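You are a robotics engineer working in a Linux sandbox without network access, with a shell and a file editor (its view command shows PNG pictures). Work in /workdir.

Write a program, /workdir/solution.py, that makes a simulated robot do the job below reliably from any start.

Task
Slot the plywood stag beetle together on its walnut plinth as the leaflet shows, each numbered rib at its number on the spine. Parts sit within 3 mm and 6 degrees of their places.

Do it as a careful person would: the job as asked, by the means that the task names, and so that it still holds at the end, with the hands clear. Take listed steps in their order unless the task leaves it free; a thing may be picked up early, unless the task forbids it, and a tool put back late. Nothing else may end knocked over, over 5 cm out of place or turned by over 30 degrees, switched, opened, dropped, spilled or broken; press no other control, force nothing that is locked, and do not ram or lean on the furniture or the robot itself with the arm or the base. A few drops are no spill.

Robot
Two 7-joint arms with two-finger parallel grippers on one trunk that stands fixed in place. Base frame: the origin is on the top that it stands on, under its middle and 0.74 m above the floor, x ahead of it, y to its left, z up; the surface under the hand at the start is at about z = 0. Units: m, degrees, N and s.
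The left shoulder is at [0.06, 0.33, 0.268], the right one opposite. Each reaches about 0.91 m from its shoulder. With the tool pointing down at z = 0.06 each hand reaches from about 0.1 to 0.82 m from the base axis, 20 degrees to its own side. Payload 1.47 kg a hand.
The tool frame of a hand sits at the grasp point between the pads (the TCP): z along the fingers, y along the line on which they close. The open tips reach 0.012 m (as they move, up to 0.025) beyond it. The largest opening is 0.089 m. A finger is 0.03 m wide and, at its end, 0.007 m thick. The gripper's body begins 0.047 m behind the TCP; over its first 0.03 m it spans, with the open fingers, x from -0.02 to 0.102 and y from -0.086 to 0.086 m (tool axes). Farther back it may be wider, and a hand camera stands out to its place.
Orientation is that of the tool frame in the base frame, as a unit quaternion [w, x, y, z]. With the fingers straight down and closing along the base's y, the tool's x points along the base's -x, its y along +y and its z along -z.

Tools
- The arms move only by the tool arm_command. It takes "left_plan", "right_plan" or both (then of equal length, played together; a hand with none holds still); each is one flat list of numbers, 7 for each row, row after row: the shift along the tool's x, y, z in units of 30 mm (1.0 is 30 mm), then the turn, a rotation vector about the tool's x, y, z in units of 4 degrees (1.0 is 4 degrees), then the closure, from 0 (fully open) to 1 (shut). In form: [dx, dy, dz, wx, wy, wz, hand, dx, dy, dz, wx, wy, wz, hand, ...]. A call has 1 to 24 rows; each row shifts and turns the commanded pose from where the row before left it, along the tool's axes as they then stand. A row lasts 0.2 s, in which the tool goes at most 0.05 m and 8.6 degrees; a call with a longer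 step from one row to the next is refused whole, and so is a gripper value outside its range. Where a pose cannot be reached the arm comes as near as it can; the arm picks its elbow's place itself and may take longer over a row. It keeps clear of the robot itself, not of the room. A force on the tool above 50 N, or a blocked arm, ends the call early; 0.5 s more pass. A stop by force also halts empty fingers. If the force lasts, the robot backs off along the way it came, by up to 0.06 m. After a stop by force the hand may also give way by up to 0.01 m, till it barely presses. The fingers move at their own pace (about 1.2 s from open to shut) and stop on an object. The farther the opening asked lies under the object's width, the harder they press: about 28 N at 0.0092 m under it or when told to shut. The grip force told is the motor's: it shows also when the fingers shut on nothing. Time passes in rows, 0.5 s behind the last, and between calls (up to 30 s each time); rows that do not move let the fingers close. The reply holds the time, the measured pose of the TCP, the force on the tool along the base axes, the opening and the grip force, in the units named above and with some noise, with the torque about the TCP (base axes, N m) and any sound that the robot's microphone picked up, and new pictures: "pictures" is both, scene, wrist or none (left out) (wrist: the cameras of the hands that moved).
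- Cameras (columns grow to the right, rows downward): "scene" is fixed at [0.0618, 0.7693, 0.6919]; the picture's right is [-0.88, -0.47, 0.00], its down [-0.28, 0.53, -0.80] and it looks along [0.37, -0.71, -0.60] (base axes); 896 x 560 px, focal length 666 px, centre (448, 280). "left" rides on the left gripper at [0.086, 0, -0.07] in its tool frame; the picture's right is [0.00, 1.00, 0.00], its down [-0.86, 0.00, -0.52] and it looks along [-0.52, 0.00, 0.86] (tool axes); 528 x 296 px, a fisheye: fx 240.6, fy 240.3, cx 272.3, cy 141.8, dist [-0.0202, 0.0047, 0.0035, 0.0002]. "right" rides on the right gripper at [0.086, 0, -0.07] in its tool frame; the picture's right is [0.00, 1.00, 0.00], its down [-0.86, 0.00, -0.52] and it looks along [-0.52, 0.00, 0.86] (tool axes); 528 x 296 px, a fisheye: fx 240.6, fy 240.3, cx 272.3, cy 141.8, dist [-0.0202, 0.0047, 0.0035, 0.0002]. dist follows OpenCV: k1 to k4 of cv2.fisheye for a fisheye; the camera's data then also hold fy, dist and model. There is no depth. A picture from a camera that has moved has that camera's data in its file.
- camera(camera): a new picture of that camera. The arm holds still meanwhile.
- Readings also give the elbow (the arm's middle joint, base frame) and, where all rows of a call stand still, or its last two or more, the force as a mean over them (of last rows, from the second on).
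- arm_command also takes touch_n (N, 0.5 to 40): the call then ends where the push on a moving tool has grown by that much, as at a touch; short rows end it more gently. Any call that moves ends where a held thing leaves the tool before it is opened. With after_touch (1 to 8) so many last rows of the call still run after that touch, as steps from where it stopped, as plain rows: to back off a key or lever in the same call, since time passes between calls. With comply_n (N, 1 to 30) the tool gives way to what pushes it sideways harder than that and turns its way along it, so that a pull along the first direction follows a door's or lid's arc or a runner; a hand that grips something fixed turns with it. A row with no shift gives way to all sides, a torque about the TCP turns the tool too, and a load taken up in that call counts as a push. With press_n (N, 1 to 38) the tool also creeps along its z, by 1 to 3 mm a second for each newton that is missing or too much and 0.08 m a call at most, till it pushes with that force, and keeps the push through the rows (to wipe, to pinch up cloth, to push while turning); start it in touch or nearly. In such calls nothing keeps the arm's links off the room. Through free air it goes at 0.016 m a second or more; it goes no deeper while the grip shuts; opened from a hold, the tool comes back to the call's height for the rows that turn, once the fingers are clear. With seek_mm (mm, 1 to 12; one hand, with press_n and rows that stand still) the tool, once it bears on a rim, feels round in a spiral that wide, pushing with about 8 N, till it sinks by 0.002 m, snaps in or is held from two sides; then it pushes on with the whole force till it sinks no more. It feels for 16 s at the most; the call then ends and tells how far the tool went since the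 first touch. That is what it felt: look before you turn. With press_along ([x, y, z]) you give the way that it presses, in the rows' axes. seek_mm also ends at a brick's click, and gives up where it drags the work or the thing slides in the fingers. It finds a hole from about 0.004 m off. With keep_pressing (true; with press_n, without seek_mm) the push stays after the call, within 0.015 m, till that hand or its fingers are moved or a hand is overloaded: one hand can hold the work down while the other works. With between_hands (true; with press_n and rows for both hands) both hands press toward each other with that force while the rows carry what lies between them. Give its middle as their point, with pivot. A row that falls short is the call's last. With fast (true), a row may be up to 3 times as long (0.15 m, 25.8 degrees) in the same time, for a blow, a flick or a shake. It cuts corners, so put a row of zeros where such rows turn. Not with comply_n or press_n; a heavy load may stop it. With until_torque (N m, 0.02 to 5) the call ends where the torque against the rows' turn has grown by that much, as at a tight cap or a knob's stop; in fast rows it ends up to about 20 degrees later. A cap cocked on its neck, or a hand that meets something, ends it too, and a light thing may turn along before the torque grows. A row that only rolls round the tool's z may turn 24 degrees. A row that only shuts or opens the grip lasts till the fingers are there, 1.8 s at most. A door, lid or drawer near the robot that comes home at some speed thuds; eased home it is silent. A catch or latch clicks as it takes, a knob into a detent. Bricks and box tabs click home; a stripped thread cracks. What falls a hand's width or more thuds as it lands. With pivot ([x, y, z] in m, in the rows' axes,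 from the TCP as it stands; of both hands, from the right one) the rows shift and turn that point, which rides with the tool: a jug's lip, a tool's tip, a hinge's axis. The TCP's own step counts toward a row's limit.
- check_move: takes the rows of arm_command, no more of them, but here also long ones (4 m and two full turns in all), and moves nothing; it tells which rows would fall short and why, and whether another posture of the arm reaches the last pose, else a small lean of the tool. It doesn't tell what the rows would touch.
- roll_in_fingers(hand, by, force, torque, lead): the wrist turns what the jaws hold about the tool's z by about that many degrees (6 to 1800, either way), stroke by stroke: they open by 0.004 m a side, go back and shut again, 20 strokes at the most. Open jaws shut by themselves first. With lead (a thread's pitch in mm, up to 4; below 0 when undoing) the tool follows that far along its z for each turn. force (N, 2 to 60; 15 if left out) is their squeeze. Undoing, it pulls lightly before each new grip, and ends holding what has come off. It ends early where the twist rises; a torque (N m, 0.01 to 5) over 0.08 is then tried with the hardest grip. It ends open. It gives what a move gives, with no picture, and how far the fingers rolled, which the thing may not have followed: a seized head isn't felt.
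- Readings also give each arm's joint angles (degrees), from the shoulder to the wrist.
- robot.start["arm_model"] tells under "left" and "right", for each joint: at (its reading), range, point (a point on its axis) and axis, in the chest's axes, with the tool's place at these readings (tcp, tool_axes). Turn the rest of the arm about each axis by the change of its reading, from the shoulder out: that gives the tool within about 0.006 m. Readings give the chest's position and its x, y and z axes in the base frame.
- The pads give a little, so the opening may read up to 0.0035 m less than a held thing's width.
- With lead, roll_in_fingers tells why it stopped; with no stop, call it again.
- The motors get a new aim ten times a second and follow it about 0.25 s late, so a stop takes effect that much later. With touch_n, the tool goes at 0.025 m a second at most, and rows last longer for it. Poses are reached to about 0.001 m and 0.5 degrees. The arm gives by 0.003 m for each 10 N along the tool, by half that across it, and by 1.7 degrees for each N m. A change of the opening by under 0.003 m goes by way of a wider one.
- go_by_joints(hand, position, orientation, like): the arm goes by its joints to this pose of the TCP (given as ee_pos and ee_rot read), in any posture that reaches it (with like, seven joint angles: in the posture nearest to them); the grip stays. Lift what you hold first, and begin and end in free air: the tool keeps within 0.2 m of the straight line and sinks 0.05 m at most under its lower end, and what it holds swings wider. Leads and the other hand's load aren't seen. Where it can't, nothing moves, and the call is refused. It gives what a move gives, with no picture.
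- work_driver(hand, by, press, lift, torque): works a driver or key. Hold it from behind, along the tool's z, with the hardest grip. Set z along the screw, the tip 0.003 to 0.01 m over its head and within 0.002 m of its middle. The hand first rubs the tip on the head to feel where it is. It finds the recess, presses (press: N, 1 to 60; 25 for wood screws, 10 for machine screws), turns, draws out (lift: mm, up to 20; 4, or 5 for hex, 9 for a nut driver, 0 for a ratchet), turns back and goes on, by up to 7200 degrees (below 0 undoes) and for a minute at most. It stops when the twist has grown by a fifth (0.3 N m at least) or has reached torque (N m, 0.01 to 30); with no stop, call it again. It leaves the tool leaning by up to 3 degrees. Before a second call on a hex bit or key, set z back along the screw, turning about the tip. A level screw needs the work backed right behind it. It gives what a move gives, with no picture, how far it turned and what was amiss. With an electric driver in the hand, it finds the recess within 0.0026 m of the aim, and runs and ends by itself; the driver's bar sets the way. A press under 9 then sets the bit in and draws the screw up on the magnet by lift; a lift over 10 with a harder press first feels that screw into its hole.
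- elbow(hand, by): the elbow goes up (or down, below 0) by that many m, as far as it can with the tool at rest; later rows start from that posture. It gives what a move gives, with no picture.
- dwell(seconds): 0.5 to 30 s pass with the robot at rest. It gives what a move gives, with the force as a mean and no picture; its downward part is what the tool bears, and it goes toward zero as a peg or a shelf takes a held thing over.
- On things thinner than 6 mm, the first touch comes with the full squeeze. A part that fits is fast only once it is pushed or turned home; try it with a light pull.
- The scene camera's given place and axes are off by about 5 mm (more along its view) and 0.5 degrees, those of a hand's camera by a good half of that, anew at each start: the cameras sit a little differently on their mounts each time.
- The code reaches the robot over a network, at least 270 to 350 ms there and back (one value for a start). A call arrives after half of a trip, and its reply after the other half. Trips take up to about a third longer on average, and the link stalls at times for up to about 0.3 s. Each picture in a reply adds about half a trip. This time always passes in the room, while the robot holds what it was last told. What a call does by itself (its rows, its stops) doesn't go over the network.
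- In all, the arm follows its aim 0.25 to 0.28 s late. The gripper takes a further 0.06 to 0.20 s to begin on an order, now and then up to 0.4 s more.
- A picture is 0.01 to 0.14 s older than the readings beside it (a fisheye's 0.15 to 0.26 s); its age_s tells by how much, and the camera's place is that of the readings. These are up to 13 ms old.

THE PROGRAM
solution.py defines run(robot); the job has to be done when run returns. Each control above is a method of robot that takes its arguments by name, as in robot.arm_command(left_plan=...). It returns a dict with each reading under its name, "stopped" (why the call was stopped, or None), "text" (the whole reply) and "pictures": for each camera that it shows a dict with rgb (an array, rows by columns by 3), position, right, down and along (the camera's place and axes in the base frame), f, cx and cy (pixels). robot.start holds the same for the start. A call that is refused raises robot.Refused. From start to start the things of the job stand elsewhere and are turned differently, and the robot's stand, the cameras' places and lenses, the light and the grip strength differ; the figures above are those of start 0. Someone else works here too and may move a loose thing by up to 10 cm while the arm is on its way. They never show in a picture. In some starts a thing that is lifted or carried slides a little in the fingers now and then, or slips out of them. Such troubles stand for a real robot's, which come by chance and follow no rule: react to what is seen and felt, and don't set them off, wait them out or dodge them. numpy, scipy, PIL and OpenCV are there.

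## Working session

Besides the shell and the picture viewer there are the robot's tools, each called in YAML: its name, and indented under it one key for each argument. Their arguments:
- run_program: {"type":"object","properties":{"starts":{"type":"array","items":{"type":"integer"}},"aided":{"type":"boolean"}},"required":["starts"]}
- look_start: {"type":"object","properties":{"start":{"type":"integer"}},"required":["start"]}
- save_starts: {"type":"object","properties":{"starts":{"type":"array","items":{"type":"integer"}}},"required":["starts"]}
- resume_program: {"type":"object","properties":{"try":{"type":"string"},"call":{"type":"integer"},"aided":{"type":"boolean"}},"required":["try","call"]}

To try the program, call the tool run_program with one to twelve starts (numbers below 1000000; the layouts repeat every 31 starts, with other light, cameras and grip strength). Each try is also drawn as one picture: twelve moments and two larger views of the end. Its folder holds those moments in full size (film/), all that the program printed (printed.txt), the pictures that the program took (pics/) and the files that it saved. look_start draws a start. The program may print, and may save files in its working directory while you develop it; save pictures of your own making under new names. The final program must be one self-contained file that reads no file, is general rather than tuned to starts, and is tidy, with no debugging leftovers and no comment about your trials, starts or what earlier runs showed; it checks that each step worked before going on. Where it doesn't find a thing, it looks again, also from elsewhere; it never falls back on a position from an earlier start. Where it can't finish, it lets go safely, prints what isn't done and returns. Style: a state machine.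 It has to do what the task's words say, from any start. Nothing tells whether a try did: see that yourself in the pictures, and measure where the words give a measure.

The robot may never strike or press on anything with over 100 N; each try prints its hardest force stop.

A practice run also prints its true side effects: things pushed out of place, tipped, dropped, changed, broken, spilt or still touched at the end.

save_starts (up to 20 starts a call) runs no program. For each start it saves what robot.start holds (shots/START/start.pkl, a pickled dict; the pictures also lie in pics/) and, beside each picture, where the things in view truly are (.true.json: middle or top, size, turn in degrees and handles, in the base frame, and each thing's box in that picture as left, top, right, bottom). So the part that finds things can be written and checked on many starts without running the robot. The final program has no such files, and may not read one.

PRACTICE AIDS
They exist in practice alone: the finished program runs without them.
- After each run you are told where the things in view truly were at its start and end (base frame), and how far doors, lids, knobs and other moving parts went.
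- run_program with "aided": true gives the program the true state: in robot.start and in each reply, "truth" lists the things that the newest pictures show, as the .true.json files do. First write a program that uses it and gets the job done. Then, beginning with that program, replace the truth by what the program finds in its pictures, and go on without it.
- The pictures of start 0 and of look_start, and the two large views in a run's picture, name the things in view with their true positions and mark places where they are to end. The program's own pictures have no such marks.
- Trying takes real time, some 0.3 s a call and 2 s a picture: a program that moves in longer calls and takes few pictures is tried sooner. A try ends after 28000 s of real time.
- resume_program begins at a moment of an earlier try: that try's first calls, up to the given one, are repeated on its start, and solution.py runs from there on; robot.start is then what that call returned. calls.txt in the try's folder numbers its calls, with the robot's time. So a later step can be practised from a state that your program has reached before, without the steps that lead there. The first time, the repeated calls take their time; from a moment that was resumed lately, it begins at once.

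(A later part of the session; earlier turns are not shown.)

```bash
cd /workdir && cat src/a_head.py src/b_shapes.py src/c_kit.py
```

```text
"""Slots the plywood stag beetle together on its plinth, in the leaflet's order.

Every thing is found by fitting its known shape to the hand cameras' pictures. Each part is picked,
checked in the fingers, pressed home under force control and looked at again before the next one.
Lengths are millimetres, angles degrees, poses 4x4 matrices in the base frame.
"""
import itertools
import math
from collections import Counter, namedtuple
from contextlib import contextmanager, suppress
from functools import lru_cache, partial

import cv2
import numpy as np
from scipy.spatial.transform import Rotation


# ---------------------------------------------------------------- poses

def shift(x=0.0, y=0.0, z=0.0):
    pose = np.eye(4)
    pose[:3, 3] = x, y, z
    return pose


def turn(x=0.0, y=0.0, z=0.0):
    """The pose of a rotation vector."""
    pose = np.eye(4)
    pose[:3, :3] = cv2.Rodrigues(np.radians([x, y, z]))[0]
    return pose


def inverse(pose):
    return np.linalg.inv(pose)


def apply(pose, points):
    return np.asarray(points, float) @ pose[:3, :3].T + pose[:3, 3]


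def rotation_vector(pose):
    return Rotation.from_matrix(pose[:3, :3]).as_rotvec(degrees=True)


def separation(a, b):
    """Distance and angle between two poses."""
    between = inverse(a) @ b
    return np.linalg.norm(between[:3, 3]), np.linalg.norm(rotation_vector(between))


def heading(pose):
    return math.degrees(math.atan2(pose[1, 0], pose[0, 0]))


def unit(vectors):
    return vectors / (np.linalg.norm(vectors, axis=-1, keepdims=True) + 1e-12)


def sin(angle):
    return math.sin(math.radians(angle))


def cos(angle):
    return math.cos(math.radians(angle))


def wrap(angle):
    return (angle + 180) % 360 - 180


DOWN = turn(y=180)
FEET = (60, 330), (60, -330)   # where the arms stand


# ---------------------------------------------------------------- solids

TABLE, PAPER, WALNUT, UNKNOWN = (135, 142, 145), (190, 182, 168), (85, 52, 30), (235, 235, 235)
PLY, SHADED_PLY, BURNT = (205, 170, 120), (135, 102, 55), (42, 22, 6)
RED, BLACK, GREY, YELLOW = (70, 20, 5), (33, 20, 8), (55, 45, 38), (190, 135, 15)


class Prism:
    """Closed loops (an outline and its holes) in the xy plane of a frame, extruded along its z."""

    def __init__(self, loops, thickness, frame, face, rim, spacing=3.0):
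        self.loops = [np.array(loop, float) for loop in loops]
        self.half, self.frame, self.face, self.rim = thickness / 2, frame, face, rim
        self.start = np.vstack(self.loops)
        self.side = np.vstack([np.roll(loop, -1, 0) - loop for loop in self.loops])
        self.low = np.r_[self.start.min(0), -self.half]
        self.high = np.r_[self.start.max(0), self.half]
        self.spacing = spacing

    def edges(self):
        """Points along the edges through the corners and around both faces, with the edges' directions."""
        points = [(*corner, w * self.half) for corner in self.start for w in (-0.4, 0.4)]
        tangents = [(0, 0, 1)] * len(points)
        for start, side in zip(self.start, self.side):
            length = np.linalg.norm(side)
            count = max(round(length / self.spacing), int(length > 1.5))
            for k in range(count):
                for w in (-self.half, self.half):
                    points.append((*(start + side * (k + 0.5) / count), w))
                    tangents.append((*side / length, 0))
        return apply(self.frame, points), np.array(tangents) @ self.frame[:3, :3].T

    def cast(self, origin, rays):
        """For rays in the prism's frame: which of them hit, how far away, and whether on a face."""
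        with np.errstate(divide="ignore", invalid="ignore"):
            a, b = (self.low - 0.01 - origin) / rays, (self.high + 0.01 - origin) / rays
            enter, leave = np.maximum(np.minimum(a, b).max(1), 0), np.maximum(a, b).min(1)
            index = np.flatnonzero(enter < leave)
            flat, enter, leave = rays[index, :2], enter[index], leave[index]
            offset = self.start - origin[:2]
            cross = flat @ (self.side[:, ::-1] * (1, -1)).T
            along = flat @ (offset[:, ::-1] * (-1, 1)).T / cross
            depth = (offset[:, 0] * self.side[:, 1] - offset[:, 1] * self.side[:, 0]) / cross
        crossing = (along >= 0) & (along < 1) & (depth > enter[:, None])
        on_face = crossing.sum(1) % 2 == 1
        depth = np.where(on_face, enter, np.where(crossing, depth, np.inf).min(1))
        hit = depth < leave
        return index[hit], depth[hit], on_face[hit]


class Ball:
    """A sphere that can stand among a thing's prisms."""

    def __init__(self, radius, frame, colour):
        self.radius, self.frame, self.face, self.rim = radius, frame, colour, colour
        self.low, self.high = np.full(3, -radius), np.full(3, radius)

    def edges(self):
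        return apply(self.frame, [(0, 0, self.radius)]), self.frame[None, :3, 0]

    def cast(self, origin, rays):
        square = (rays @ origin) ** 2 - origin @ origin + self.radius ** 2
        index = np.flatnonzero(square > 0)
        return index, -rays[index] @ origin - np.sqrt(square[index]), index >= 0


class Thing:
    """A rigid body of prisms, placed relative to what carries it (None: the table)."""

    glossy = False   # then only its hue tells where its edges are

    def __init__(self, name, prisms):
        self.name, self.prisms = name, prisms
        self.parent, self.local = None, None
        self.points, self.tangents = (np.vstack(column) for column in zip(*(p.edges() for p in prisms)))
        self.low, self.high = self.points.min(0), self.points.max(0)
        self.middle = (self.low + self.high) / 2
        self.radius = np.linalg.norm(self.high - self.middle) + 1

    @property
    def pose(self):
        return self.local if self.parent is None else self.parent.pose @ self.local

    @property
    def known(self):
        return self.local is not None and (self.parent is None or self.parent.known)

    @property
    def held(self):
        return self.parent is not None and not isinstance(self.parent, Thing)

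    @property
    def root(self):
        """The lowest thing of the stack that this one belongs to."""
        return self.parent.root if isinstance(self.parent, Thing) else self

    @property
    def centre(self):
        return apply(self.pose, self.middle)

    def contour(self, viewer):
        """Points, with directions, where a viewer at this place in the thing's frame may see an edge."""
        return self.points, self.tangents

    def attach(self, parent, pose):
        self.parent = parent
        self.local = pose if parent is None else inverse(parent.pose) @ pose


def rectangle(x, y, length, width, radius=0.0):
    corners = []
    for quarter, (sx, sy) in enumerate(((1, 1), (-1, 1), (-1, -1), (1, -1))):
        for angle in np.radians(90 * quarter + np.linspace(0, 90, 4 if radius else 1)):
            corners.append((x + sx * (length / 2 - radius) + radius * math.cos(angle),
                            y + sy * (width / 2 - radius) + radius * math.sin(angle)))
    return corners


def circle(x, y, radius):
    angles = np.linspace(0, 2 * math.pi, int(4 * radius), endpoint=False)
    return np.c_[x + radius * np.cos(angles), y + radius * np.sin(angles)]


def dome(width, height, base):
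    angles = np.radians(np.linspace(180, 0, 21))
    return np.c_[width / 2 * np.cos(angles), base + (height - base) * np.sin(angles)]


def mirrored(half):
    """A line symmetric about x = 0, from its half at positive x."""
    return [(-x, y) for x, y in half[::-1]] + list(half)


def notched(line, notches):
    """Cuts slots, each (x, floor), into a line that runs toward positive x."""
    line = np.array(line, float)
    for x, floor in notches:
        a, b = x - 3.15, x + 3.15
        rim_a, rim_b = np.interp((a, b), *line.T)
        slot = (a, rim_a), (a, floor), (b, floor), (b, rim_b)
        line = np.vstack([line[line[:, 0] < a], slot, line[line[:, 0] > b]])
    return line


def upright(bottom, top, face, rim):
    """A standing sheet of plywood between two lines: x along it, y through it, z up."""
    return [Prism([np.vstack([bottom, np.array(top)[::-1]])], 6, turn(x=90), face, rim)]


def lying(loops, low, high, face, rim, spacing=3.0):
    return Prism(loops, high - low, shift(z=(low + high) / 2), face, rim, spacing)


def tip_reach(gap):
    """How far the finger tips reach beyond the TCP at an opening."""
    return math.sqrt(55 ** 2 - (gap / 2 - 9) ** 2) - 30


@lru_cache(None)
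def hand_boxes(gap):
    """The hand as boxes (low corner, high corner) in the tool frame, at an opening."""
    inner, tip = gap / 2, tip_reach(gap)
    finger = [((-16, inner, tip - 7), (16, inner + 7, tip)),
              ((-16, inner, tip - 38), (16, inner + 11, tip - 7)),
              ((-19, inner, tip - 53), (19, inner + 22, tip - 38)),
              ((-20, inner / 2, -80), (20, min(inner + 49, 86), tip - 53))]
    other = [((low[0], -high[1], low[2]), (high[0], -low[1], high[2])) for low, high in finger]
    body = [((-20, -45, -77), (20, 45, -47)), ((-38, -52, -160), (38, 52, -77)),
            ((-60, -25, -120), (-38, 25, -85)), ((38, -16, -150), (106, 16, -72))]
    return np.array(finger + other + body, float)


# ---------------------------------------------------------------- the kit

Grasp = namedtuple("Grasp", "tool width cost")   # the tool's pose in the part's frame

SPINE = shift(5, 0, 46)   # the spine's place on the plinth
ACROSS = turn(z=90)
RACK_FLOOR = 6
LIGHTLY = 1.5   # newtons; much more ahead of the front legs would lever the tail out of the plinth
LEANS = range(-60, 61, 15)

# name: place along the plinth, foot from the middle, place in the rack
ARCHES = {"wide": (-72, 52, (63, 98)), "medium": (-6, 46, (-63, 102)), "narrow": (65, 40, (63, 58))}
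# number: place along the spine, width, height, depth of the slot, place in the rack
RIBS = {1: (-110, 44, 32, 13, (-63, -68)), 2: (-88, 68, 40, 17, (63, -62)),
        3: (-66, 84, 47, 20, (-63, 0)), 4: (-44, 94, 51, 22, (-63, 68)),
        5: (-22, 100, 53, 24, (63, 18)), 6: (0, 88, 51, 22, (-63, 34)),
        7: (26, 78, 44, 19, (63, -22)), 8: (48, 62, 40, 17, (-63, -34))}


class Seat(namedtuple("Seat", "base place stroke force", defaults=[3.5])):
    """A place for a part on a base, how far the part slides down into it, and how hard it may be pushed."""

    @property
    def pose(self):
        return self.base.pose @ self.place


class Part(Thing):
    """A piece of the model: where a rack holds it, its seat in the model, how it may be held."""

    def __init__(self, name, prisms, rack, place, goal, grasps, symmetry=180):
        super().__init__(name, prisms)
        self.parent, self.local, self.goal, self.grasps = rack, place, goal, grasps
        self.turns = [turn(z=angle) for angle in range(0, 360, symmetry)]   # that leave it looking the same
        self.rests = [np.eye(4)]   # how it may stand or lie on the table
        self.stands = []   # seats in which it can be set down for a new grasp
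        self.haunts = [Seat(rack, place, 10)] if rack else []   # seats in which to look for it first
        self.done = False

    def sit(self, seat):
        self.parent, self.local, self.done = seat.base, seat.place, seat is self.goal


def grasp(x, z, lean=0, cost=0.0, width=6, frame=np.eye(4)):
    """A grasp from above with the middle of the finger tips at (x, z), leaning toward positive x."""
    tool = frame @ shift(x, 0, z) @ turn(y=lean) @ DOWN @ shift(z=-tip_reach(width))
    return Grasp(tool, width, cost + abs(lean) / 10)


def corner_grasp(x, z, lean, width=6, frame=np.eye(4)):
    """A leaning grasp with the lower corner of the finger tips at (x, z)."""
    return grasp(x - math.copysign(16 * cos(lean), lean), z + 16 * abs(sin(lean)), lean, 0, width, frame)


def beside_slot(z, floor, cost=0.0):
    """Grasps that leave the middle of a cross piece free for the spine."""
    return [grasp(side * (5 + 16 * cos(lean)), max(z, floor + 2 + 16 * sin(lean)), side * lean, cost)
            for side in (1, -1) for lean in range(0, 61, 15)]


def make_plinth():
    holes = [rectangle(x, side * foot, 6.3, 10.3) for x, foot, _ in ARCHES.values() for side in (1, -1)]
    holes.append(rectangle(-5, -63, 40.3, 6.3))
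    return Thing("plinth", [lying([rectangle(0, 0, 228, 154, 8)], 0, 12, BLACK, BLACK, 10),
                            lying([rectangle(0, 0, 220, 146, 8), *holes], 12, 24, WALNUT, BURNT, 6)])


class Rack(Thing):
    """A board with slots, each (x, y, length). Blurred by shadows, these are drawn but not used as edges."""

    def __init__(self, name, slots):
        outline = rectangle(0, 0, 260, 250, 10)
        super().__init__(name, [lying([outline], 0, 16, PLY, BURNT, 6)])
        holes = [rectangle(x, y, length + 0.6, 6.4) for x, y, length in slots]
        self.prisms, self.slots = [lying([outline, *holes], 0, 16, PLY, BURNT)], slots

    def stands(self, part):
        foot = np.ptp(part.points[part.points[:, 2] < 10, 0])
        return [Seat(self, shift(x, y, RACK_FLOOR), 10) for x, y, length in self.slots if length > foot - 0.5]


def make_leaflet():
    """The board that leans back from its foot, which runs along y."""
    return Thing("leaflet", [Prism([rectangle(152, 0, 304, 424)], 3, turn(y=-61), PAPER, PAPER, 12)])


def make_arch(name, rack, plinth):
    x, foot, seat = ARCHES[name]
    under = [(16, 34), (16, 41.5), (foot - 11.5, 49), (foot - 5, 19), (foot - 5, 0), (foot + 5, 0)]
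    over = [(16, 58), (16, 50.5), (foot - 11, 58.7), (foot - 4.7, 56), (foot + 5, 17.5)]
    top = mirrored([(3.15, 46), (3.15, 58), *over])
    return Part(name + " leg arch", upright(mirrored(under), top, BLACK, BLACK), rack, shift(*seat, RACK_FLOOR),
                Seat(plinth, shift(x, 0, 12) @ ACROSS, 12), [grasp(0, 37, lean) for lean in LEANS])


def make_spine(rack, plinth):
    bottom = [(-127, 28), (-113, 11), (-91, 0), (91, 0), (126, 33)]
    top = [(-122, 41), (-114, 47), (-107, 52), (-92, 57), (-85, 60), (-70, 64.5), (-63, 67), (-48, 69.5),
           (-41, 71), (-26, 72.5), (-19, 72.5), (-4, 71), (4, 70), (12, 65), (16, 63), (30, 63), (44, 61),
           (51, 58), (58, 56), (62, 46), (81.9, 46), (82, 66), (110, 66), (110.1, 46), (126, 46)]
    bottom = notched(bottom, [(x - SPINE[0, 3], 12) for x, _, _ in ARCHES.values()])
    top = notched(top, [(x, 26 + depth) for x, _, _, depth, _ in RIBS.values()] + [(72, 34), (96, 59)])
    return Part("spine", upright(bottom, top, SHADED_PLY, BURNT), rack, shift(2, 100, RACK_FLOOR),
                Seat(plinth, SPINE, 24), [grasp(-8, 44, lean) for lean in LEANS], 360)


def make_rib(number, rack, spine):
    x, width, height, depth, seat = RIBS[number]
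    bottom = notched([(-width / 2, 0), (width / 2, 0)], [(0, depth)])
    top = notched(dome(width, height, 3.5), [(-20, 21), (20, 21)] if 2 <= number <= 5 else [])
    colour = RED if number <= 6 else BLACK
    return Part(f"rib {number}", upright(bottom, top, colour, colour), rack, shift(*seat, RACK_FLOOR),
                Seat(spine, shift(x, 0, 26) @ ACROSS, height - 4), beside_slot(max(height - 27, 14.5), 10))


def make_neck(spine):
    bottom = notched(mirrored([(14, 0), (24, 12)]), [(0, 12)])
    return Part("neck", upright(bottom, mirrored([(24, 24)]), SHADED_PLY, BURNT), None, None,
                Seat(spine, shift(72, 0, 22) @ ACROSS, 24), beside_slot(9, 0) + beside_slot(13, 10, 3))


def make_rail(side, rack, spine):
    bottom = notched([(-45, 0), (45, 0)], [(x, 6) for x in (-33, -11, 11, 33)])
    grasps = [grasp(-11, 33), grasp(-24, 30, -19), corner_grasp(5, 29.5, 15), corner_grasp(1.5, 28, 30),
              corner_grasp(-2, 28.5, 45), corner_grasp(-2, 28.5, -45)]
    return Part(f"{'left' if side > 0 else 'right'} wing rail", upright(bottom, dome(90, 40, 7), SHADED_PLY, BURNT),
                rack, shift(-62 * side, 55, RACK_FLOOR), Seat(spine, shift(-55, 20 * side, 41.7), 34), grasps)


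def make_head(rack, spine):
    half = [(-32, 19), (-29.5, 24.5), (-24, 27), (27, 27), (32, 25.5), (35, 22), (52, 29), (74, 25.5), (88, 11),
            (88, 5), (81, 5), (70.5, 18), (66.5, 18.5), (63.5, 11.5), (60, 11.5), (55, 20.5), (52, 20.5), (36, 13)]
    outline = half + [(x, -y) for x, y in half[::-1]]
    holes = [rectangle(0, 0, 28.3, 6.3), circle(24, 15, 2.7), circle(24, -15, 2.7)]
    return Part("head", [lying([outline, *holes], 0, 6, GREY, BLACK)], rack, shift(-58, -72, 26),
                Seat(spine, shift(96, 0, 46), 20, LIGHTLY), [grasp(12, -3, lean, width=54) for lean in LEANS], 360)


class Eye(Part):
    """A domed bead on a stem."""

    glossy = True

    def __init__(self, side, head):
        solids = [lying([circle(0, 0, 2.5)], 0, 5, YELLOW, YELLOW), lying([circle(0, 0, 6.3)], 5, 13.2, YELLOW, YELLOW),
                  Ball(6.3, shift(z=13.2), YELLOW)]
        grasps = [grasp(x, 8, 0, x / 8, 13, ACROSS) for x in (0, 7, 10.5)]
        grasps += [corner_grasp(x, 6.8, lean, 13, ACROSS) for x, lean in ((6, 15), (3, 30), (1, 45), (-4.5, 90))]
        grasps.append(grasp(-4.5, -12, 90, 0, 5, ACROSS))   # by the stem, to pass it to the other hand
        super().__init__(f"{'left' if side > 0 else 'right'} eye", solids, None, None,
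                         Seat(head, shift(24, 15 * side, 1), 5, LIGHTLY), grasps, 10)
        self.rests.append(shift(z=6.5) @ turn(x=90) @ shift(z=-12))

    def contour(self, viewer):
        sight = unit(viewer - (0, 0, 13.2))
        side = unit(np.cross((0, 0, 1), sight))
        normals = circle(0, 0, 6.3) / 6.3 @ (side, np.cross(sight, side))
        normals = normals[normals[:, 2] > 0]
        flanks = [sign * radius * side + (0, 0, z) for sign in (1, -1)
                  for radius, heights in ((2.5, (1, 2.5, 4)), (6.3, (6, 7.5, 9, 10.5, 12))) for z in heights]
        rims = self.points[:, 2] < 6
        return (np.vstack([6.3 * normals + (0, 0, 13.2), flanks, self.points[rims]]),
                np.vstack([np.cross(sight, normals), [(0, 0, 1)] * len(flanks), self.tangents[rims]]))


def make_plate(rack, plinth):
    prisms = upright(mirrored([(20, 0), (20, 12), (38, 12)]), mirrored([(38, 32)]), SHADED_PLY, BURNT)
    grasps = [corner_grasp(x, 14, lean, 76, turn(z=-90)) for x, lean in ((27, 0), (24, 10), (18, 20), (10, 35), (3, 50))]
    return Part("title plate", prisms, rack, shift(-62, 10, RACK_FLOOR),
                Seat(plinth, shift(-5, -63, 12), 12), grasps, 360)


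def make_feeler(rack, spine):
    under = [(13, 0), (13, 4), (29.5, 8), (41, 23), (45, 25), (46.5, 29)]
    over = [(13, 14), (13, 10.3), (26, 13.4), (36.4, 27), (37, 32), (41.5, 33.8), (45, 32)]
    prisms = upright(notched(mirrored(under), [(0, 7)]), mirrored(over), BLACK, BLACK)
    grasps = [grasp(side * 38, 14.5 + lean / 4, side * lean) for side in (1, -1) for lean in (0, 15, 30)]
    return Part("feeler", prisms, rack, shift(63, -102, RACK_FLOOR),
                Seat(spine, shift(96, 0, 52) @ ACROSS, 14, LIGHTLY), grasps)


class Kit:
    """All that stands on the table; the parts are listed in the leaflet's order."""

    def __init__(self):
        slots = [(*seat, 2 * foot + 10) for _, foot, seat in ARCHES.values()]
        slots += [(*seat, width) for _, width, _, _, seat in RIBS.values()] + [(63, -102, 64), (-63, -102, 48)]
        ribs = Rack("rack of the ribs", slots)
        rest = Rack("rack of the spine", [(-3, 100, 214), (62, 55, 90), (-62, 55, 90), (-62, 10, 40), (50, 5, 5), (95, 5, 5)])
        self.plinth, self.racks, self.leaflet = make_plinth(), [ribs, rest], make_leaflet()
        self.spine = spine = make_spine(rest, self.plinth)
        self.neck, self.head = make_neck(spine), make_head(rest, spine)
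        self.eyes = [Eye(1, self.head), Eye(-1, self.head)]
        self.arches = [make_arch(name, ribs, self.plinth) for name in ARCHES]
        self.parts = [*self.arches, spine, *(make_rib(number, ribs, spine) for number in RIBS), self.neck,
                      make_rail(1, rest, spine), make_rail(-1, rest, spine), self.head, *self.eyes,
                      make_plate(rest, self.plinth), make_feeler(ribs, spine)]
        for part in self.parts:
            part.stands = ribs.stands(part) + rest.stands(part)
        spine.stands, self.head.stands = [Seat(rest, spine.local, 10)], [Seat(rest, self.head.local, 0)]
        for eye in self.eyes:
            eye.stands = [Seat(rest, shift(x, y, 11), 5) for x, y, _ in rest.slots[-2:]]

    def things(self):
        return [thing for thing in (self.plinth, *self.racks, self.leaflet, *self.parts) if thing.known]

    def resting(self, but=None):
        """The things that no hand holds."""
        return [thing for thing in self.things() if not thing.held and thing is not but]

    def todo(self):
        return [part for part in self.parts if not part.done]

    def earlier(self, part):
        """The parts still to be put in before this one."""
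        return [other for other in self.parts[:self.parts.index(part)] if not other.done]

    def on(self, carrier):
        return [part for part in self.parts if part.parent is carrier and part.known]

    def stack(self, thing):
        """A thing and all that it carries."""
        return [thing, *(carried for part in self.on(thing) for carried in self.stack(part))]

    def vacant(self, part, seat):
        others = [other for other in self.resting(part) if isinstance(other, Part)]
        return distance_to(others, apply(seat.pose, part.points)).min() > 5

    def room_for(self, thing, pose):
        """Whether the table is free for a thing at this pose."""
        others = [other for other in self.resting() if other.root is not thing]
        return distance_to(others, apply(shift(z=12) @ pose, thing.points)).min() > 10

    @contextmanager
    def imagining(self, parts):
        """For the while, takes these parts to be in their places."""
        before = [(part.parent, part.local) for part in parts]
        for part in parts:
            part.parent, part.local = part.goal.base, part.goal.place
        yield
        for part, state in zip(parts, before):
            part.parent, part.local = state
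```

```bash
cd /workdir && cat src/d_vision.py src/e_survey.py src/f_reach.py
```

```text
# ---------------------------------------------------------------- cameras and model fitting

CAMERA_MOUNT = shift(86, 0, -70) @ turn(y=-31.1) @ turn(z=90)
LENS_ANGLE = 1.06   # radians from the axis within which the fisheye shows a picture
HUE = 1.6 * (np.eye(3) - 1 / 3)   # takes the grey, and with it the shadows on the table, out of a colour


def post(pose, width, height):
    return pose, Thing("post", [lying([rectangle(0, 0, width, width, width / 2.1)], 0, height, UNKNOWN, UNKNOWN, 30)])


POSTS = [*(post(shift(*foot), 126, 340) for foot in FEET), post(shift(), 120, 110), post(shift(22) @ turn(y=-12), 60, 700)]


@lru_cache(None)
def hand_shape(gap):
    """The hand, a little enlarged, as something that hides things from a camera."""
    return Thing("hand", [lying([rectangle(*(low + high)[:2] / 2, *(high - low)[:2] + (4, 1))],
                                low[2], high[2] + 2, None, None) for low, high in hand_boxes(gap)[:-1]])


class View:
    """A hand camera's picture, with where both hands were when it was taken."""

    def __init__(self, arm, picture, hands):
        self.arm, self.tool, self.hands = arm, arm.pose, hands
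        self.image = picture["rgb"].astype(np.float32)
        self.focal = np.array([picture["f"], picture["fy"]])
        self.centre = np.array([picture["cx"], picture["cy"]])
        self.distortion = np.r_[picture["dist"][::-1], 1]

    @property
    def pose(self):
        return self.tool @ self.arm.camera.local

    def project(self, points):
        seen = apply(inverse(self.pose), points)
        radius = np.hypot(seen[..., 0], seen[..., 1]) + 1e-9
        angle = np.minimum(np.arctan2(radius, seen[..., 2]), 1.5)
        scale = angle * np.polyval(self.distortion, angle ** 2) / radius
        return seen[..., :2] * scale[..., None] * self.focal + self.centre

    def rays(self, pixels):
        flat = (pixels - self.centre) / self.focal
        bent = np.linalg.norm(flat, axis=-1, keepdims=True) + 1e-9
        angle = bent
        for _ in range(3):
            angle = bent / np.polyval(self.distortion, angle ** 2)
        return np.concatenate([flat / bent * np.sin(angle), np.cos(angle)], -1) @ self.pose[:3, :3].T

    def shows(self, pixels, margin=3, widest=LENS_ANGLE):
        """Which pixels lie in the lens's circle and above the gripper's body."""
        angle = np.linalg.norm((pixels - self.centre) / self.focal, axis=-1)
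        last = np.array(self.image.shape[1::-1]) - (1, 24) - margin
        return (angle < widest) & (pixels > margin).all(-1) & (pixels < last).all(-1)

    def colours(self, pixels):
        pixels = pixels.astype(np.float32)
        return cv2.remap(self.image, pixels[..., 0], pixels[..., 1], cv2.INTER_CUBIC, borderMode=cv2.BORDER_REPLICATE)

    def render(self, pixels, things):
        """What the pixels should show: distance and colour (NaN on the hands, UNKNOWN off the table)."""
        origin, rays = self.pose[:3, 3], self.rays(pixels.reshape(-1, 2))
        depth = np.full(len(rays), np.inf)
        colour = np.where(rays[:, 2:] < -0.3, TABLE, UNKNOWN).astype(float)
        robot = [(tool, hand_shape(round(gap))) for tool, gap in self.hands] + POSTS
        for pose, thing in [(thing.pose, thing) for thing in things] + robot:
            toward = apply(pose, thing.middle) - origin
            near = np.flatnonzero(toward @ toward - np.maximum(rays @ toward, 0) ** 2 < thing.radius ** 2)
            for prism in thing.prisms if len(near) else ():
                into = inverse(pose @ prism.frame)
                index, distance, on_face = prism.cast(apply(into, origin), rays[near] @ into[:3, :3].T)
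                nearer = distance < depth[near[index]]
                index = near[index[nearer]]
                depth[index] = distance[nearer]
                colour[index] = np.where(on_face[nearer, None], prism.face, prism.rim) if prism.face else np.nan
        return depth.reshape(pixels.shape[:-1]), colour.reshape(*pixels.shape[:-1], 3)


class Edges:
    """A thing's visible edge points in one view, each with how well the picture matches across the edge."""

    STEP, SPAN = 0.5, 6   # a profile has 2 * SPAN + 1 samples, STEP pixels apart

    def __init__(self, view, thing, things, reach):
        self.view, self.thing = view, thing
        contour, tangents = thing.contour(apply(inverse(thing.pose), view.pose[:3, 3]))
        points = apply(thing.pose, contour)
        pixels = view.project(points)
        along = view.project(points + tangents @ thing.pose[:3, :3].T) - pixels
        distance = np.linalg.norm(points - view.pose[:3, 3], axis=1)
        keep = np.flatnonzero(view.shows(pixels, 5) & (np.linalg.norm(along, axis=1) * distance > 60))
        keep = keep[view.render(pixels[keep], things)[0] > distance[keep] - 0.7]
        normals = unit(along[keep])[:, ::-1] * (1, -1)
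        expected = view.render(self.across(pixels[keep], normals, 4 * self.SPAN + 1.5, self.STEP / 4), things)[1]
        unknown = (expected[..., 2] == UNKNOWN[2]).any(1)
        middle = expected.shape[1] // 2
        contrast = np.linalg.norm(expected[:, middle + 1] - expected[:, middle - 2], axis=1)
        usable = (contrast > 35) & ~np.isnan(expected).any((1, 2))
        keep = keep[usable]
        self.points, self.pixels, self.normals = contour[keep], pixels[keep], normals[usable]
        self.reach = round(reach / self.STEP)
        self.scores = np.zeros((0, 2 * self.reach + 1))
        if len(keep):
            expected = expected[usable].reshape(len(keep), -1, 4, 3).mean(2)
            seen = view.colours(self.across(self.pixels, self.normals, self.SPAN + self.reach, self.STEP))
            self.scores = self.correlate(expected @ HUE, seen @ HUE, np.zeros(len(keep), bool))
            if not thing.glossy:
                self.scores = np.maximum(self.scores, self.correlate(expected, seen, unknown[usable]))

    @staticmethod
    def across(pixels, normals, count, step):
        return pixels[:, None] + normals[:, None] * (np.arange(-count, count + 0.1) * step)[:, None]

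    @staticmethod
    def correlate(expected, seen, unknown):
        """Normalised correlation of the colour slopes; against an unknown background, of either sign."""
        pattern = np.diff(cv2.GaussianBlur(expected, (9, 1), 1.5, borderType=cv2.BORDER_REPLICATE), axis=1)
        pattern[unknown] = pattern[unknown].mean(2, keepdims=True)
        strength = np.sqrt((pattern ** 2).sum((1, 2)))[:, None]
        windows = np.lib.stride_tricks.sliding_window_view(np.diff(seen, axis=1), pattern.shape[1], axis=1)
        channels = np.einsum("nsck,nkc->nsc", windows, pattern)
        product = np.where(unknown[:, None], np.sqrt(3 * (channels ** 2).sum(2)), channels.sum(2))
        floor = np.where(unknown[:, None], 6, 3 + 0.12 * strength)
        return product / strength / np.sqrt((windows ** 2).sum((2, 3)) + floor ** 2)

    def offsets(self):
        """How far the edges have moved across themselves since the profiles were taken, in pixels."""
        return ((self.view.project(apply(self.thing.pose, self.points)) - self.pixels) * self.normals).sum(1)


class Fit:
    """Moves the free things (or cameras) until the edges of the watched things match the views.

    free maps each to its uncertainty: shifts along and turns about axes through its middle, which are
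    its own if another thing carries it, and else those of the table or the hand.
    """

    def __init__(self, views, things, watched, free):
        self.views, self.things, self.watched = views, things, watched
        self.origins = {body: body.local for body in free}
        self.sigma = np.concatenate(list(free.values())).astype(float)
        self.axes = np.flatnonzero(self.sigma)
        self.value = np.zeros(len(self.axes))   # in units of the uncertainty
        self.agreement = {}

    def place(self, value):
        twists = np.zeros(len(self.sigma))
        twists[self.axes] = value * self.sigma[self.axes]
        for (body, origin), twist in zip(self.origins.items(), twists.reshape(-1, 6)):
            frame = origin @ shift(*body.middle)
            frame = frame if isinstance(body.parent, Thing) else shift(*frame[:3, 3])
            body.local = frame @ shift(*twist[:3]) @ turn(*twist[3:]) @ inverse(frame) @ origin

    def undo(self):
        self.place(0 * self.value)

    def run(self, reaches=(6, 2)):
        for number, reach in enumerate(reaches):
            edges = [Edges(view, thing, self.things, reach) for view in self.views for thing in self.watched]
            scores = np.vstack([e.scores for e in edges])
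            owners = np.repeat([self.watched.index(e.thing) for e in edges], [len(e.scores) for e in edges])
            slopes = np.zeros((len(scores), len(self.axes)))
            for axis, nudge in enumerate(0.01 * np.eye(len(self.axes))):
                self.place(self.value + nudge)
                slopes[:, axis] = np.concatenate([e.offsets() for e in edges]) / 0.01
            step = self.search(scores, slopes) if number == 0 and reach > 2 else 0 * self.value
            step, matched = self.polish(scores, slopes, step)
            self.value = self.value + step
            self.place(self.value)
            self.agreement = {thing: matched[owners == k] for k, thing in enumerate(self.watched)}
        return self

    def search(self, scores, slopes):
        """The step with the best total score, by ever finer random sampling."""
        random, best = np.random.default_rng(0), 0 * self.value
        rows = np.arange(0, len(scores), 1 + len(scores) // 400)
        if not len(rows):
            return best
        for spread, blur in ((1.2, 2.5), (0.5, 1.5), (0.2, 1), (0.07, 0.5)):
            merit = cv2.GaussianBlur(np.clip(scores[rows], 0, 1) ** 2, (13, 1), blur)
            merit = np.pad(merit, ((0, 0), (1, 1)), constant_values=0.05)
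            trials = np.vstack([best, best + spread * random.standard_normal((1500, len(best)))])
            columns = np.rint(trials @ slopes[rows].T / Edges.STEP).astype(int) + merit.shape[1] // 2
            total = merit[np.arange(len(rows)), np.clip(columns, 0, merit.shape[1] - 1)].mean(1)
            best = trials[np.argmax(total - 0.003 * ((trials + self.value) ** 2).sum(1))]
        return best

    def polish(self, scores, slopes, step):
        """Robust least squares on the nearest peaks of the scores; also tells which edges then match."""
        before, peak, after = scores[:, :-2], scores[:, 1:-1], scores[:, 2:]
        columns = np.arange(peak.shape[1]) - peak.shape[1] // 2
        places = (columns + 0.5 * (after - before) / np.maximum(2 * peak - before - after, 1e-6)) * Edges.STEP
        places = np.where((peak > before) & (peak >= after) & (peak > 0.5), places, 99)
        rows = np.arange(len(scores))
        for tolerance in (1.5, 1.0, 0.6, 0.5, 0.5):
            misses = places - (slopes @ step)[:, None]
            nearest = np.abs(misses).argmin(1)
            miss = misses[rows, nearest]
            weight = peak[rows, nearest] ** 2 / (1 + (miss / tolerance) ** 2) ** 2 * (np.abs(miss) < 3)
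            normal = slopes.T @ (weight[:, None] * slopes) + np.eye(len(step))
            step = step + np.linalg.solve(normal, slopes.T @ (weight * miss) - self.value - step)
        return step, np.abs(miss) < 1

    def support(self, *things):
        """The share of these things' expected edges that the views really show."""
        matched = np.concatenate([self.agreement[thing] for thing in things or self.watched])
        return matched.sum() / (len(matched) + 2)

    def denies(self, thing, share):
        """Whether clearly less than this share of a thing's expected edges shows."""
        matched = self.agreement[thing]
        return matched.sum() + 2 < share * len(matched)

    def evidence(self):
        """The edges that show, less a penalty for those that should and do not."""
        matched = np.concatenate(list(self.agreement.values()))
        return matched.sum() - 1.5 * (~matched).sum()

    def beats(self, other, margin):
        """Whether this is a good fit, and better than another by a margin for each edge."""
        edges = sum(map(len, self.agreement.values()))
        return self.support() > 0.66 and self.evidence() > other.evidence() + margin * (edges + 18)


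# ---------------------------------------------------------------- finding things without a guess

CELL = 4
GRID = np.stack(np.meshgrid(np.arange(-200, 690, CELL), np.arange(-800, 840, CELL), indexing="ij"), -1).astype(float)


def tones(view):
    """Per pixel, as logarithms relative to the table: lightness, red over green, green over blue."""
    log = np.log(cv2.GaussianBlur(view.image, (3, 3), 0.7) + 6)
    tone = np.dstack([log[..., 1], log[..., 0] - log[..., 1], log[..., 1] - log[..., 2]])
    pixels = view.project(np.insert(GRID[75:180:3, 85:325:3], 2, 0, -1))
    column, row = pixels[view.shows(pixels)].astype(int).T
    table = tone[row, column]
    table = table[(table[:, 0] > 4.1) & (table[:, 1] + table[:, 2] < 0.12)]
    return np.moveaxis(tone - (np.median(table, axis=0) if len(table) else (5, -0.05, -0.03)), -1, 0)


def is_ply(light, red, yellow):
    return (red + yellow > 0.35) & (light > -0.15)


def is_walnut(light, red, yellow):
    return (red + yellow > 0.3) & (light < -0.15) & (light > -1.5) & (red > 0.22) & (red < 0.85)


def is_paper(light, red, yellow):
    return (red + yellow > 0.08) & (red < 0.4) & (light > -0.1)


def is_yellow(light, red, yellow):
    return (yellow > 0.6) & (light > -0.6) & (red < 0.7)


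def is_wood(light, red, yellow):
    return (red + yellow > 0.3) & (light > -1.7) & (red < 0.75)


def is_red(light, red, yellow):
    return red > 0.6


def is_black(light, red, yellow):
    return light < -0.65


LOOKS_LIKE = {YELLOW: is_yellow, SHADED_PLY: is_wood, RED: is_red, BLACK: is_black, GREY: is_black}


class Chart:
    """Views laid over a plan of the table, leaving out the hands and the things already known."""

    def __init__(self, views, things):
        self.views, self.layers = views, {}
        self.clear = [self.background(view, things) for view in views]

    @staticmethod
    def background(view, things):
        height, width = view.image.shape[:2]
        pixels = np.stack(np.meshgrid(np.arange(0.5, width, 2), np.arange(0.5, height, 2)), -1)
        clear = view.shows(pixels, 3, 1.0) & np.isinf(view.render(pixels, things)[0])
        return cv2.erode(cv2.resize(clear.astype(np.uint8), (width, height)), np.ones((5, 5))) > 0

    def shares(self, kind, points, unseen=0.0):
        """For an array of rows of points, the share of the views that show this kind of colour there.

        Near views count most.
        """
        votes, counts = 0.01 * unseen, 0.01
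        if kind not in self.layers:
            self.layers[kind] = [np.dstack([kind(*tones(view)) & clear, clear]).astype(np.float32)
                                 for view, clear in zip(self.views, self.clear)]
        for view, layers in zip(self.views, self.layers[kind]):
            layers = cv2.remap(layers, view.project(points).astype(np.float32), None, cv2.INTER_LINEAR)
            weight = (430 / np.linalg.norm(points - view.pose[:3, 3], axis=-1)) ** 4
            votes, counts = votes + weight * layers[..., 0], counts + weight * layers[..., 1]
        return votes / counts

    def plan(self, kind, height, unseen=0.0):
        return self.shares(kind, np.insert(GRID, 2, height, -1), unseen)

    def covered(self, part, pose):
        """How much of a part at this pose has its colour, with nothing known to explain that."""
        return self.shares(LOOKS_LIKE[part.prisms[0].face], apply(pose, 0.8 * part.points + 0.2 * part.middle)[None]).mean()

    @staticmethod
    def peaks(score, apart, count):
        for _ in range(count):
            cell = np.unravel_index(score.argmax(), score.shape)
            if score[cell] > 0.02:
                yield cell
            score = np.where(np.linalg.norm(GRID - GRID[cell], axis=-1) < apart, 0, score)

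    def rectangles(self, kind, thing, count):
        """The poses at which the top of a slab stands out best."""
        plan, angles, scores = self.plan(kind, thing.high[2], 0.3), range(-90, 90, 5), []
        offsets = CELL * np.stack(np.mgrid[-52:53, -52:53], -1)
        for angle in angles:
            outside = (np.abs(offsets @ about_z(angle)[:2, :2]) - thing.high[:2]).max(-1)
            zones = outside < 0, (outside < 0) & (outside > -20), (outside > 0) & (outside < 20)
            kernel = sum(weight * zone / zone.sum() for weight, zone in zip((0.5, 0.5, -0.7), zones))
            scores.append(cv2.filter2D(plan, -1, kernel, borderType=cv2.BORDER_CONSTANT))
        best = np.argmax(scores, axis=0)
        return [shift(*GRID[cell]) @ turn(z=angles[best[cell]]) for cell in self.peaks(np.max(scores, 0), 150, count)]

    def leaflet_foot(self):
        """The middle of the line behind which paper begins."""
        plan = self.plan(is_paper, 0) * (GRID[..., 0] > 400) * (np.abs(GRID[..., 1]) < 560)
        kernel = np.outer([-1] * 5 + [0] + [1] * 5, np.ones(434 // CELL))
        return [shift(*GRID[cell]) for cell in self.peaks(cv2.filter2D(plan, -1, kernel), 60, 3)]

    def spots(self, part, count):
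        """Places where a lone patch of about the part's size shows, the plainest first."""
        plan, radius = self.plan(LOOKS_LIKE[part.prisms[0].face], 10), part.high[0] / CELL
        score = cv2.GaussianBlur(plan, (0, 0), 1 + radius / 3) - 2.5 * cv2.GaussianBlur(plan, (0, 0), 6 + radius)
        return [GRID[cell] for cell in self.peaks(score, 12 + part.high[0], count)]

# ---------------------------------------------------------------- reach and clearance

UPPER_ARM, FOREARM, WRIST = np.array([52.5, 0, 293]), np.array([-77.5, 0, 342.5]), np.array([-76, 0, 246.8])
JOINT_RANGE = np.array([(-175, 175), (-116, 118), (-175, 175), (-3, 179), (-175, 175), (-95, 178), (-175, 175)])
FARTHEST = 690   # nothing of the robot goes farther ahead than this
# balls (x, y, z, radius) that cover the camera mast, the arm's links, and the hand without its fingers
MAST_BALLS = [(0, 0, z, 64) for z in (0, 40, 80)] + [(22 - 0.22 * z, 0, z, 42) for z in range(120, 760, 30)]
LINK_BALLS = ([(0, 0, 0, 100), (0, 0, 90, 95), (10, 0, 190, 70), (52, 0, 293, 95)],
              [(-60, 0, 70, 85), (-77, 0, 160, 55), (-77, 0, 250, 65), (-77, 0, 342, 70)], [(-76, 0, 20, 55)])
HAND_BALLS = [(0, 0, -165, 45), (-8, 0, -105, 58), (0, 0, -65, 45), (92, 0, -82, 22), (60, 0, -125, 15)]
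BEYOND_SHOULDER, BEYOND_ELBOW = np.s_[:, 2:], np.s_[:, 5:]   # of an arm's balls


def spin(angles, i, j):
    """Rotation matrices that turn axis i toward axis j."""
    angles = np.radians(angles)
    matrix = np.zeros(np.shape(angles) + (3, 3))
    matrix[..., 3 - i - j, 3 - i - j] = 1
    matrix[..., i, i] = matrix[..., j, j] = np.cos(angles)
    matrix[..., j, i], matrix[..., i, j] = np.sin(angles), -np.sin(angles)
    return matrix


def about_z(angles):
    return spin(angles, 0, 1)


def about_y(angles):
    return spin(angles, 2, 0)


def within_range(postures):
    return postures[((postures > JOINT_RANGE[:, 0] + 4) & (postures < JOINT_RANGE[:, 1] - 4)).all(1)]


def wrist_bend(postures):
    """By how much the wrist's joints in these postures differ from where the arm loses a freedom."""
    return np.c_[postures[:, 4] - np.copysign(90, postures[:, 4]), postures[:, 5] + 8]


def outward(pose):
    """The level direction in which a pose lies from the nearest of the robot's posts."""
    return unit(min((pose[:2, 3] - post for post in (*FEET, (0, 0))), key=np.linalg.norm))


def box_distance(points, low, high):
    """Signed distance of points from a box."""
    outside = np.maximum(low - points, points - high)
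    return np.linalg.norm(np.maximum(outside, 0), axis=-1) + np.minimum(outside.max(-1), 0)


def distance_to(things, points):
    """Distance of points from the table and from the boxes around the things."""
    distances = [box_distance(apply(inverse(thing.pose @ prism.frame), points), prism.low, prism.high)
                 for thing in things for prism in thing.prisms]
    return np.min([points[..., 2], *distances], axis=0)


def ball_gap(a, b):
    """The least distance between two sets of balls."""
    a, b = a.reshape(-1, 1, 4), b.reshape(1, -1, 4)
    return (np.linalg.norm(a[..., :3] - b[..., :3], axis=-1) - a[..., 3] - b[..., 3]).min()


@lru_cache(None)
def hand_points(gap):
    """Points on the edges and faces of the hand's boxes."""
    return np.vstack([list(itertools.product(*np.linspace(low, high, 4).T)) for low, high in hand_boxes(gap)])


def hand_distance(tool, gap, points):
    """How near a hand is to the nearest of these points, up to 10 mm."""
    boxes = hand_boxes(round(gap))
    return box_distance(apply(inverse(tool), points)[:, None], boxes[:, 0], boxes[:, 1]).min(initial=10)


def hand_clearance(tool, gap, things):
    """How near the hand comes to the things as it sinks straight down to a pose."""
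    hand = apply(tool, hand_points(round(gap)))
    things = [thing for thing in things if box_distance(thing.centre, hand.min(0), hand.max(0)) < thing.radius + 10]
    clearance = distance_to([thing for thing in things if not isinstance(thing, Part)], hand).min()
    if clearance < 0:
        return clearance
    points = np.vstack([np.empty((0, 3)), *(apply(thing.pose, thing.points) for thing in things)])
    points = points[((points > hand.min(0) - 10) & (points < hand.max(0) + 10)).all(1)]
    points = np.vstack([points - (0, 0, rise) for rise in (0, 10, 25, 45)])
    return min(clearance, hand_distance(tool, gap, points[points[:, 2] > hand[:, 2].min() - 10]))


class Linkage:
    """The kinematics of one arm; side is 1 for the left and -1 for the right."""

    def __init__(self, side):
        self.shoulder = np.array([60, 330 * side, 268])
        self.signs = np.array([-side, 1, -side, 1, -side, 1, -side])
        own, other = FEET[::side]   # the robot keeps a hand much farther from the other arm than from its own
        self.fixtures = np.array([*MAST_BALLS, (*own, 268, 72), (*other, 268, 135),
                                  *((*foot, z, radius) for foot, radius in ((own, 58), (other, 112))
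                                    for z in range(0, 300, 40))])

    def frames(self, joints):
        """Origins and axes of the upper arm, the forearm, the wrist and the tool in these postures."""
        q = np.atleast_2d(joints) * self.signs
        upper = about_z(q[:, 0]) @ about_y(q[:, 1]) @ about_z(q[:, 2])
        fore = upper @ about_y(q[:, 3])
        last = fore @ about_z(q[:, 4]) @ about_y(q[:, 5])
        elbow = self.shoulder + upper @ UPPER_ARM
        wrist = elbow + fore @ FOREARM
        return [(np.broadcast_to(self.shoulder, elbow.shape), upper), (elbow, fore), (wrist, last),
                (wrist + last @ WRIST, last @ about_z(q[:, 6] + 180))]

    def tool(self, joints):
        origins, axes = self.frames(joints)[-1]
        return np.vstack([np.c_[axes[0], origins[0]], (0, 0, 0, 1)])

    def balls(self, joints, hand):
        """Balls that cover the arm in these postures, those of the hand (given in the tool frame) last."""
        links = [np.array(balls, float) for balls in (*LINK_BALLS, hand)]
        centres = np.hstack([origin[:, None] + balls[:, :3] @ axes.transpose(0, 2, 1)
                             for (origin, axes), balls in zip(self.frames(joints), links)])
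        return np.dstack([centres, np.broadcast_to(np.vstack(links)[:, 3], centres.shape[:2])])

    def solutions(self, tool):
        """All postures that reach a pose well within the joints' ranges, for each degree of the last joint."""
        q7 = np.arange(-170.0, 171)
        last = tool[:3, :3] @ about_z(-q7 - 180)
        back = np.einsum("nji,nj->ni", last, self.shoulder - tool[:3, 3] + last @ WRIST)
        a, b = np.linalg.norm(UPPER_ARM), np.linalg.norm(FOREARM)
        found = []
        with np.errstate(invalid="ignore"):
            q4 = np.degrees(np.arccos(((back ** 2).sum(1) - a * a - b * b) / (2 * a * b))
                            + math.atan2(*UPPER_ARM[::2]) - math.atan2(*FOREARM[::2]))
            seen = -(about_y(-q4) @ UPPER_ARM + FOREARM)
            for branch in (1, -1):
                q6 = np.degrees(branch * np.arccos(seen[:, 2] / np.hypot(back[:, 0], back[:, 2]))
                                - np.arctan2(back[:, 0], back[:, 2]))
                turned = np.einsum("nij,nj->ni", about_y(q6), back)
                q5 = np.degrees(np.arctan2(0, seen[:, 0]) - np.arctan2(turned[:, 1], turned[:, 0]))
                upper = last @ about_y(-q6) @ about_z(-q5) @ about_y(-q4)
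                for s in (1, -1):
                    first = np.degrees([np.arctan2(s * upper[:, 1, 2], s * upper[:, 0, 2]), s * np.arccos(upper[:, 2, 2]),
                                        np.arctan2(s * upper[:, 2, 1], -s * upper[:, 2, 0])])
                    found.append(np.c_[first.T, q4, wrap(q5), wrap(q6), q7] * self.signs)
            return within_range(np.vstack(found))

    def nearby(self, tool, joints):
        """The posture, if there is one, to which the least changes of the joints lead on the way to a pose."""
        for _ in range(4):
            origins, axes = self.frames(joints + 0.001 * np.eye(8, 7, -1))[-1]
            errors = np.c_[tool[:3, 3] - origins, 200 * (tool[:3, :3] - axes).reshape(8, 9)]
            joints = joints + 0.001 * np.linalg.lstsq((errors[0] - errors[1:]).T, errors[0], rcond=1e-3)[0]
        return within_range(joints[None][[np.abs(errors[0]).max() < 1]])

    def track(self, start, end, joints):
        """The postures along a straight move without a turn (None if the arm cannot follow it smoothly)."""
        way, postures = (end - start)[:3, 3], [joints]
        for share in np.linspace(0, 1, 1 + math.ceil(np.linalg.norm(way) / 30))[1:]:
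            pose = shift(*share * way) @ start
            found = self.nearby(pose, postures[-1])
            found = found if len(found) else self.solutions(pose)
            steps = np.linalg.norm(found - postures[-1], axis=1)
            if steps.min(initial=360) > 30:
                return None
            postures.append(found[steps.argmin()])
        return np.array(postures)

    def ranked(self, tool):
        """A few unlike postures with how awkward they are, the most natural (elbow up, joints mid-range) first."""
        found = self.solutions(tool)
        found = found[(np.abs(found[:, [0, 2]]) < (140, 50)).all(1)]
        found = found[np.linalg.norm(wrist_bend(found), axis=1) > 28]
        slack = np.minimum(found - JOINT_RANGE[:, 0], JOINT_RANGE[:, 1] - found)
        cost = (found[:, 2] / 15) ** 2 + (found[:, 4] / 110) ** 4 + (np.clip(16 - slack, 0, None) ** 2).sum(1) / 60
        for _ in range(5):
            if len(found):
                best = found[cost.argmin()]
                yield best, cost.min()
                unlike = np.abs(found - best).max(1) > 12
                found, cost = found[unlike], cost[unlike]
```

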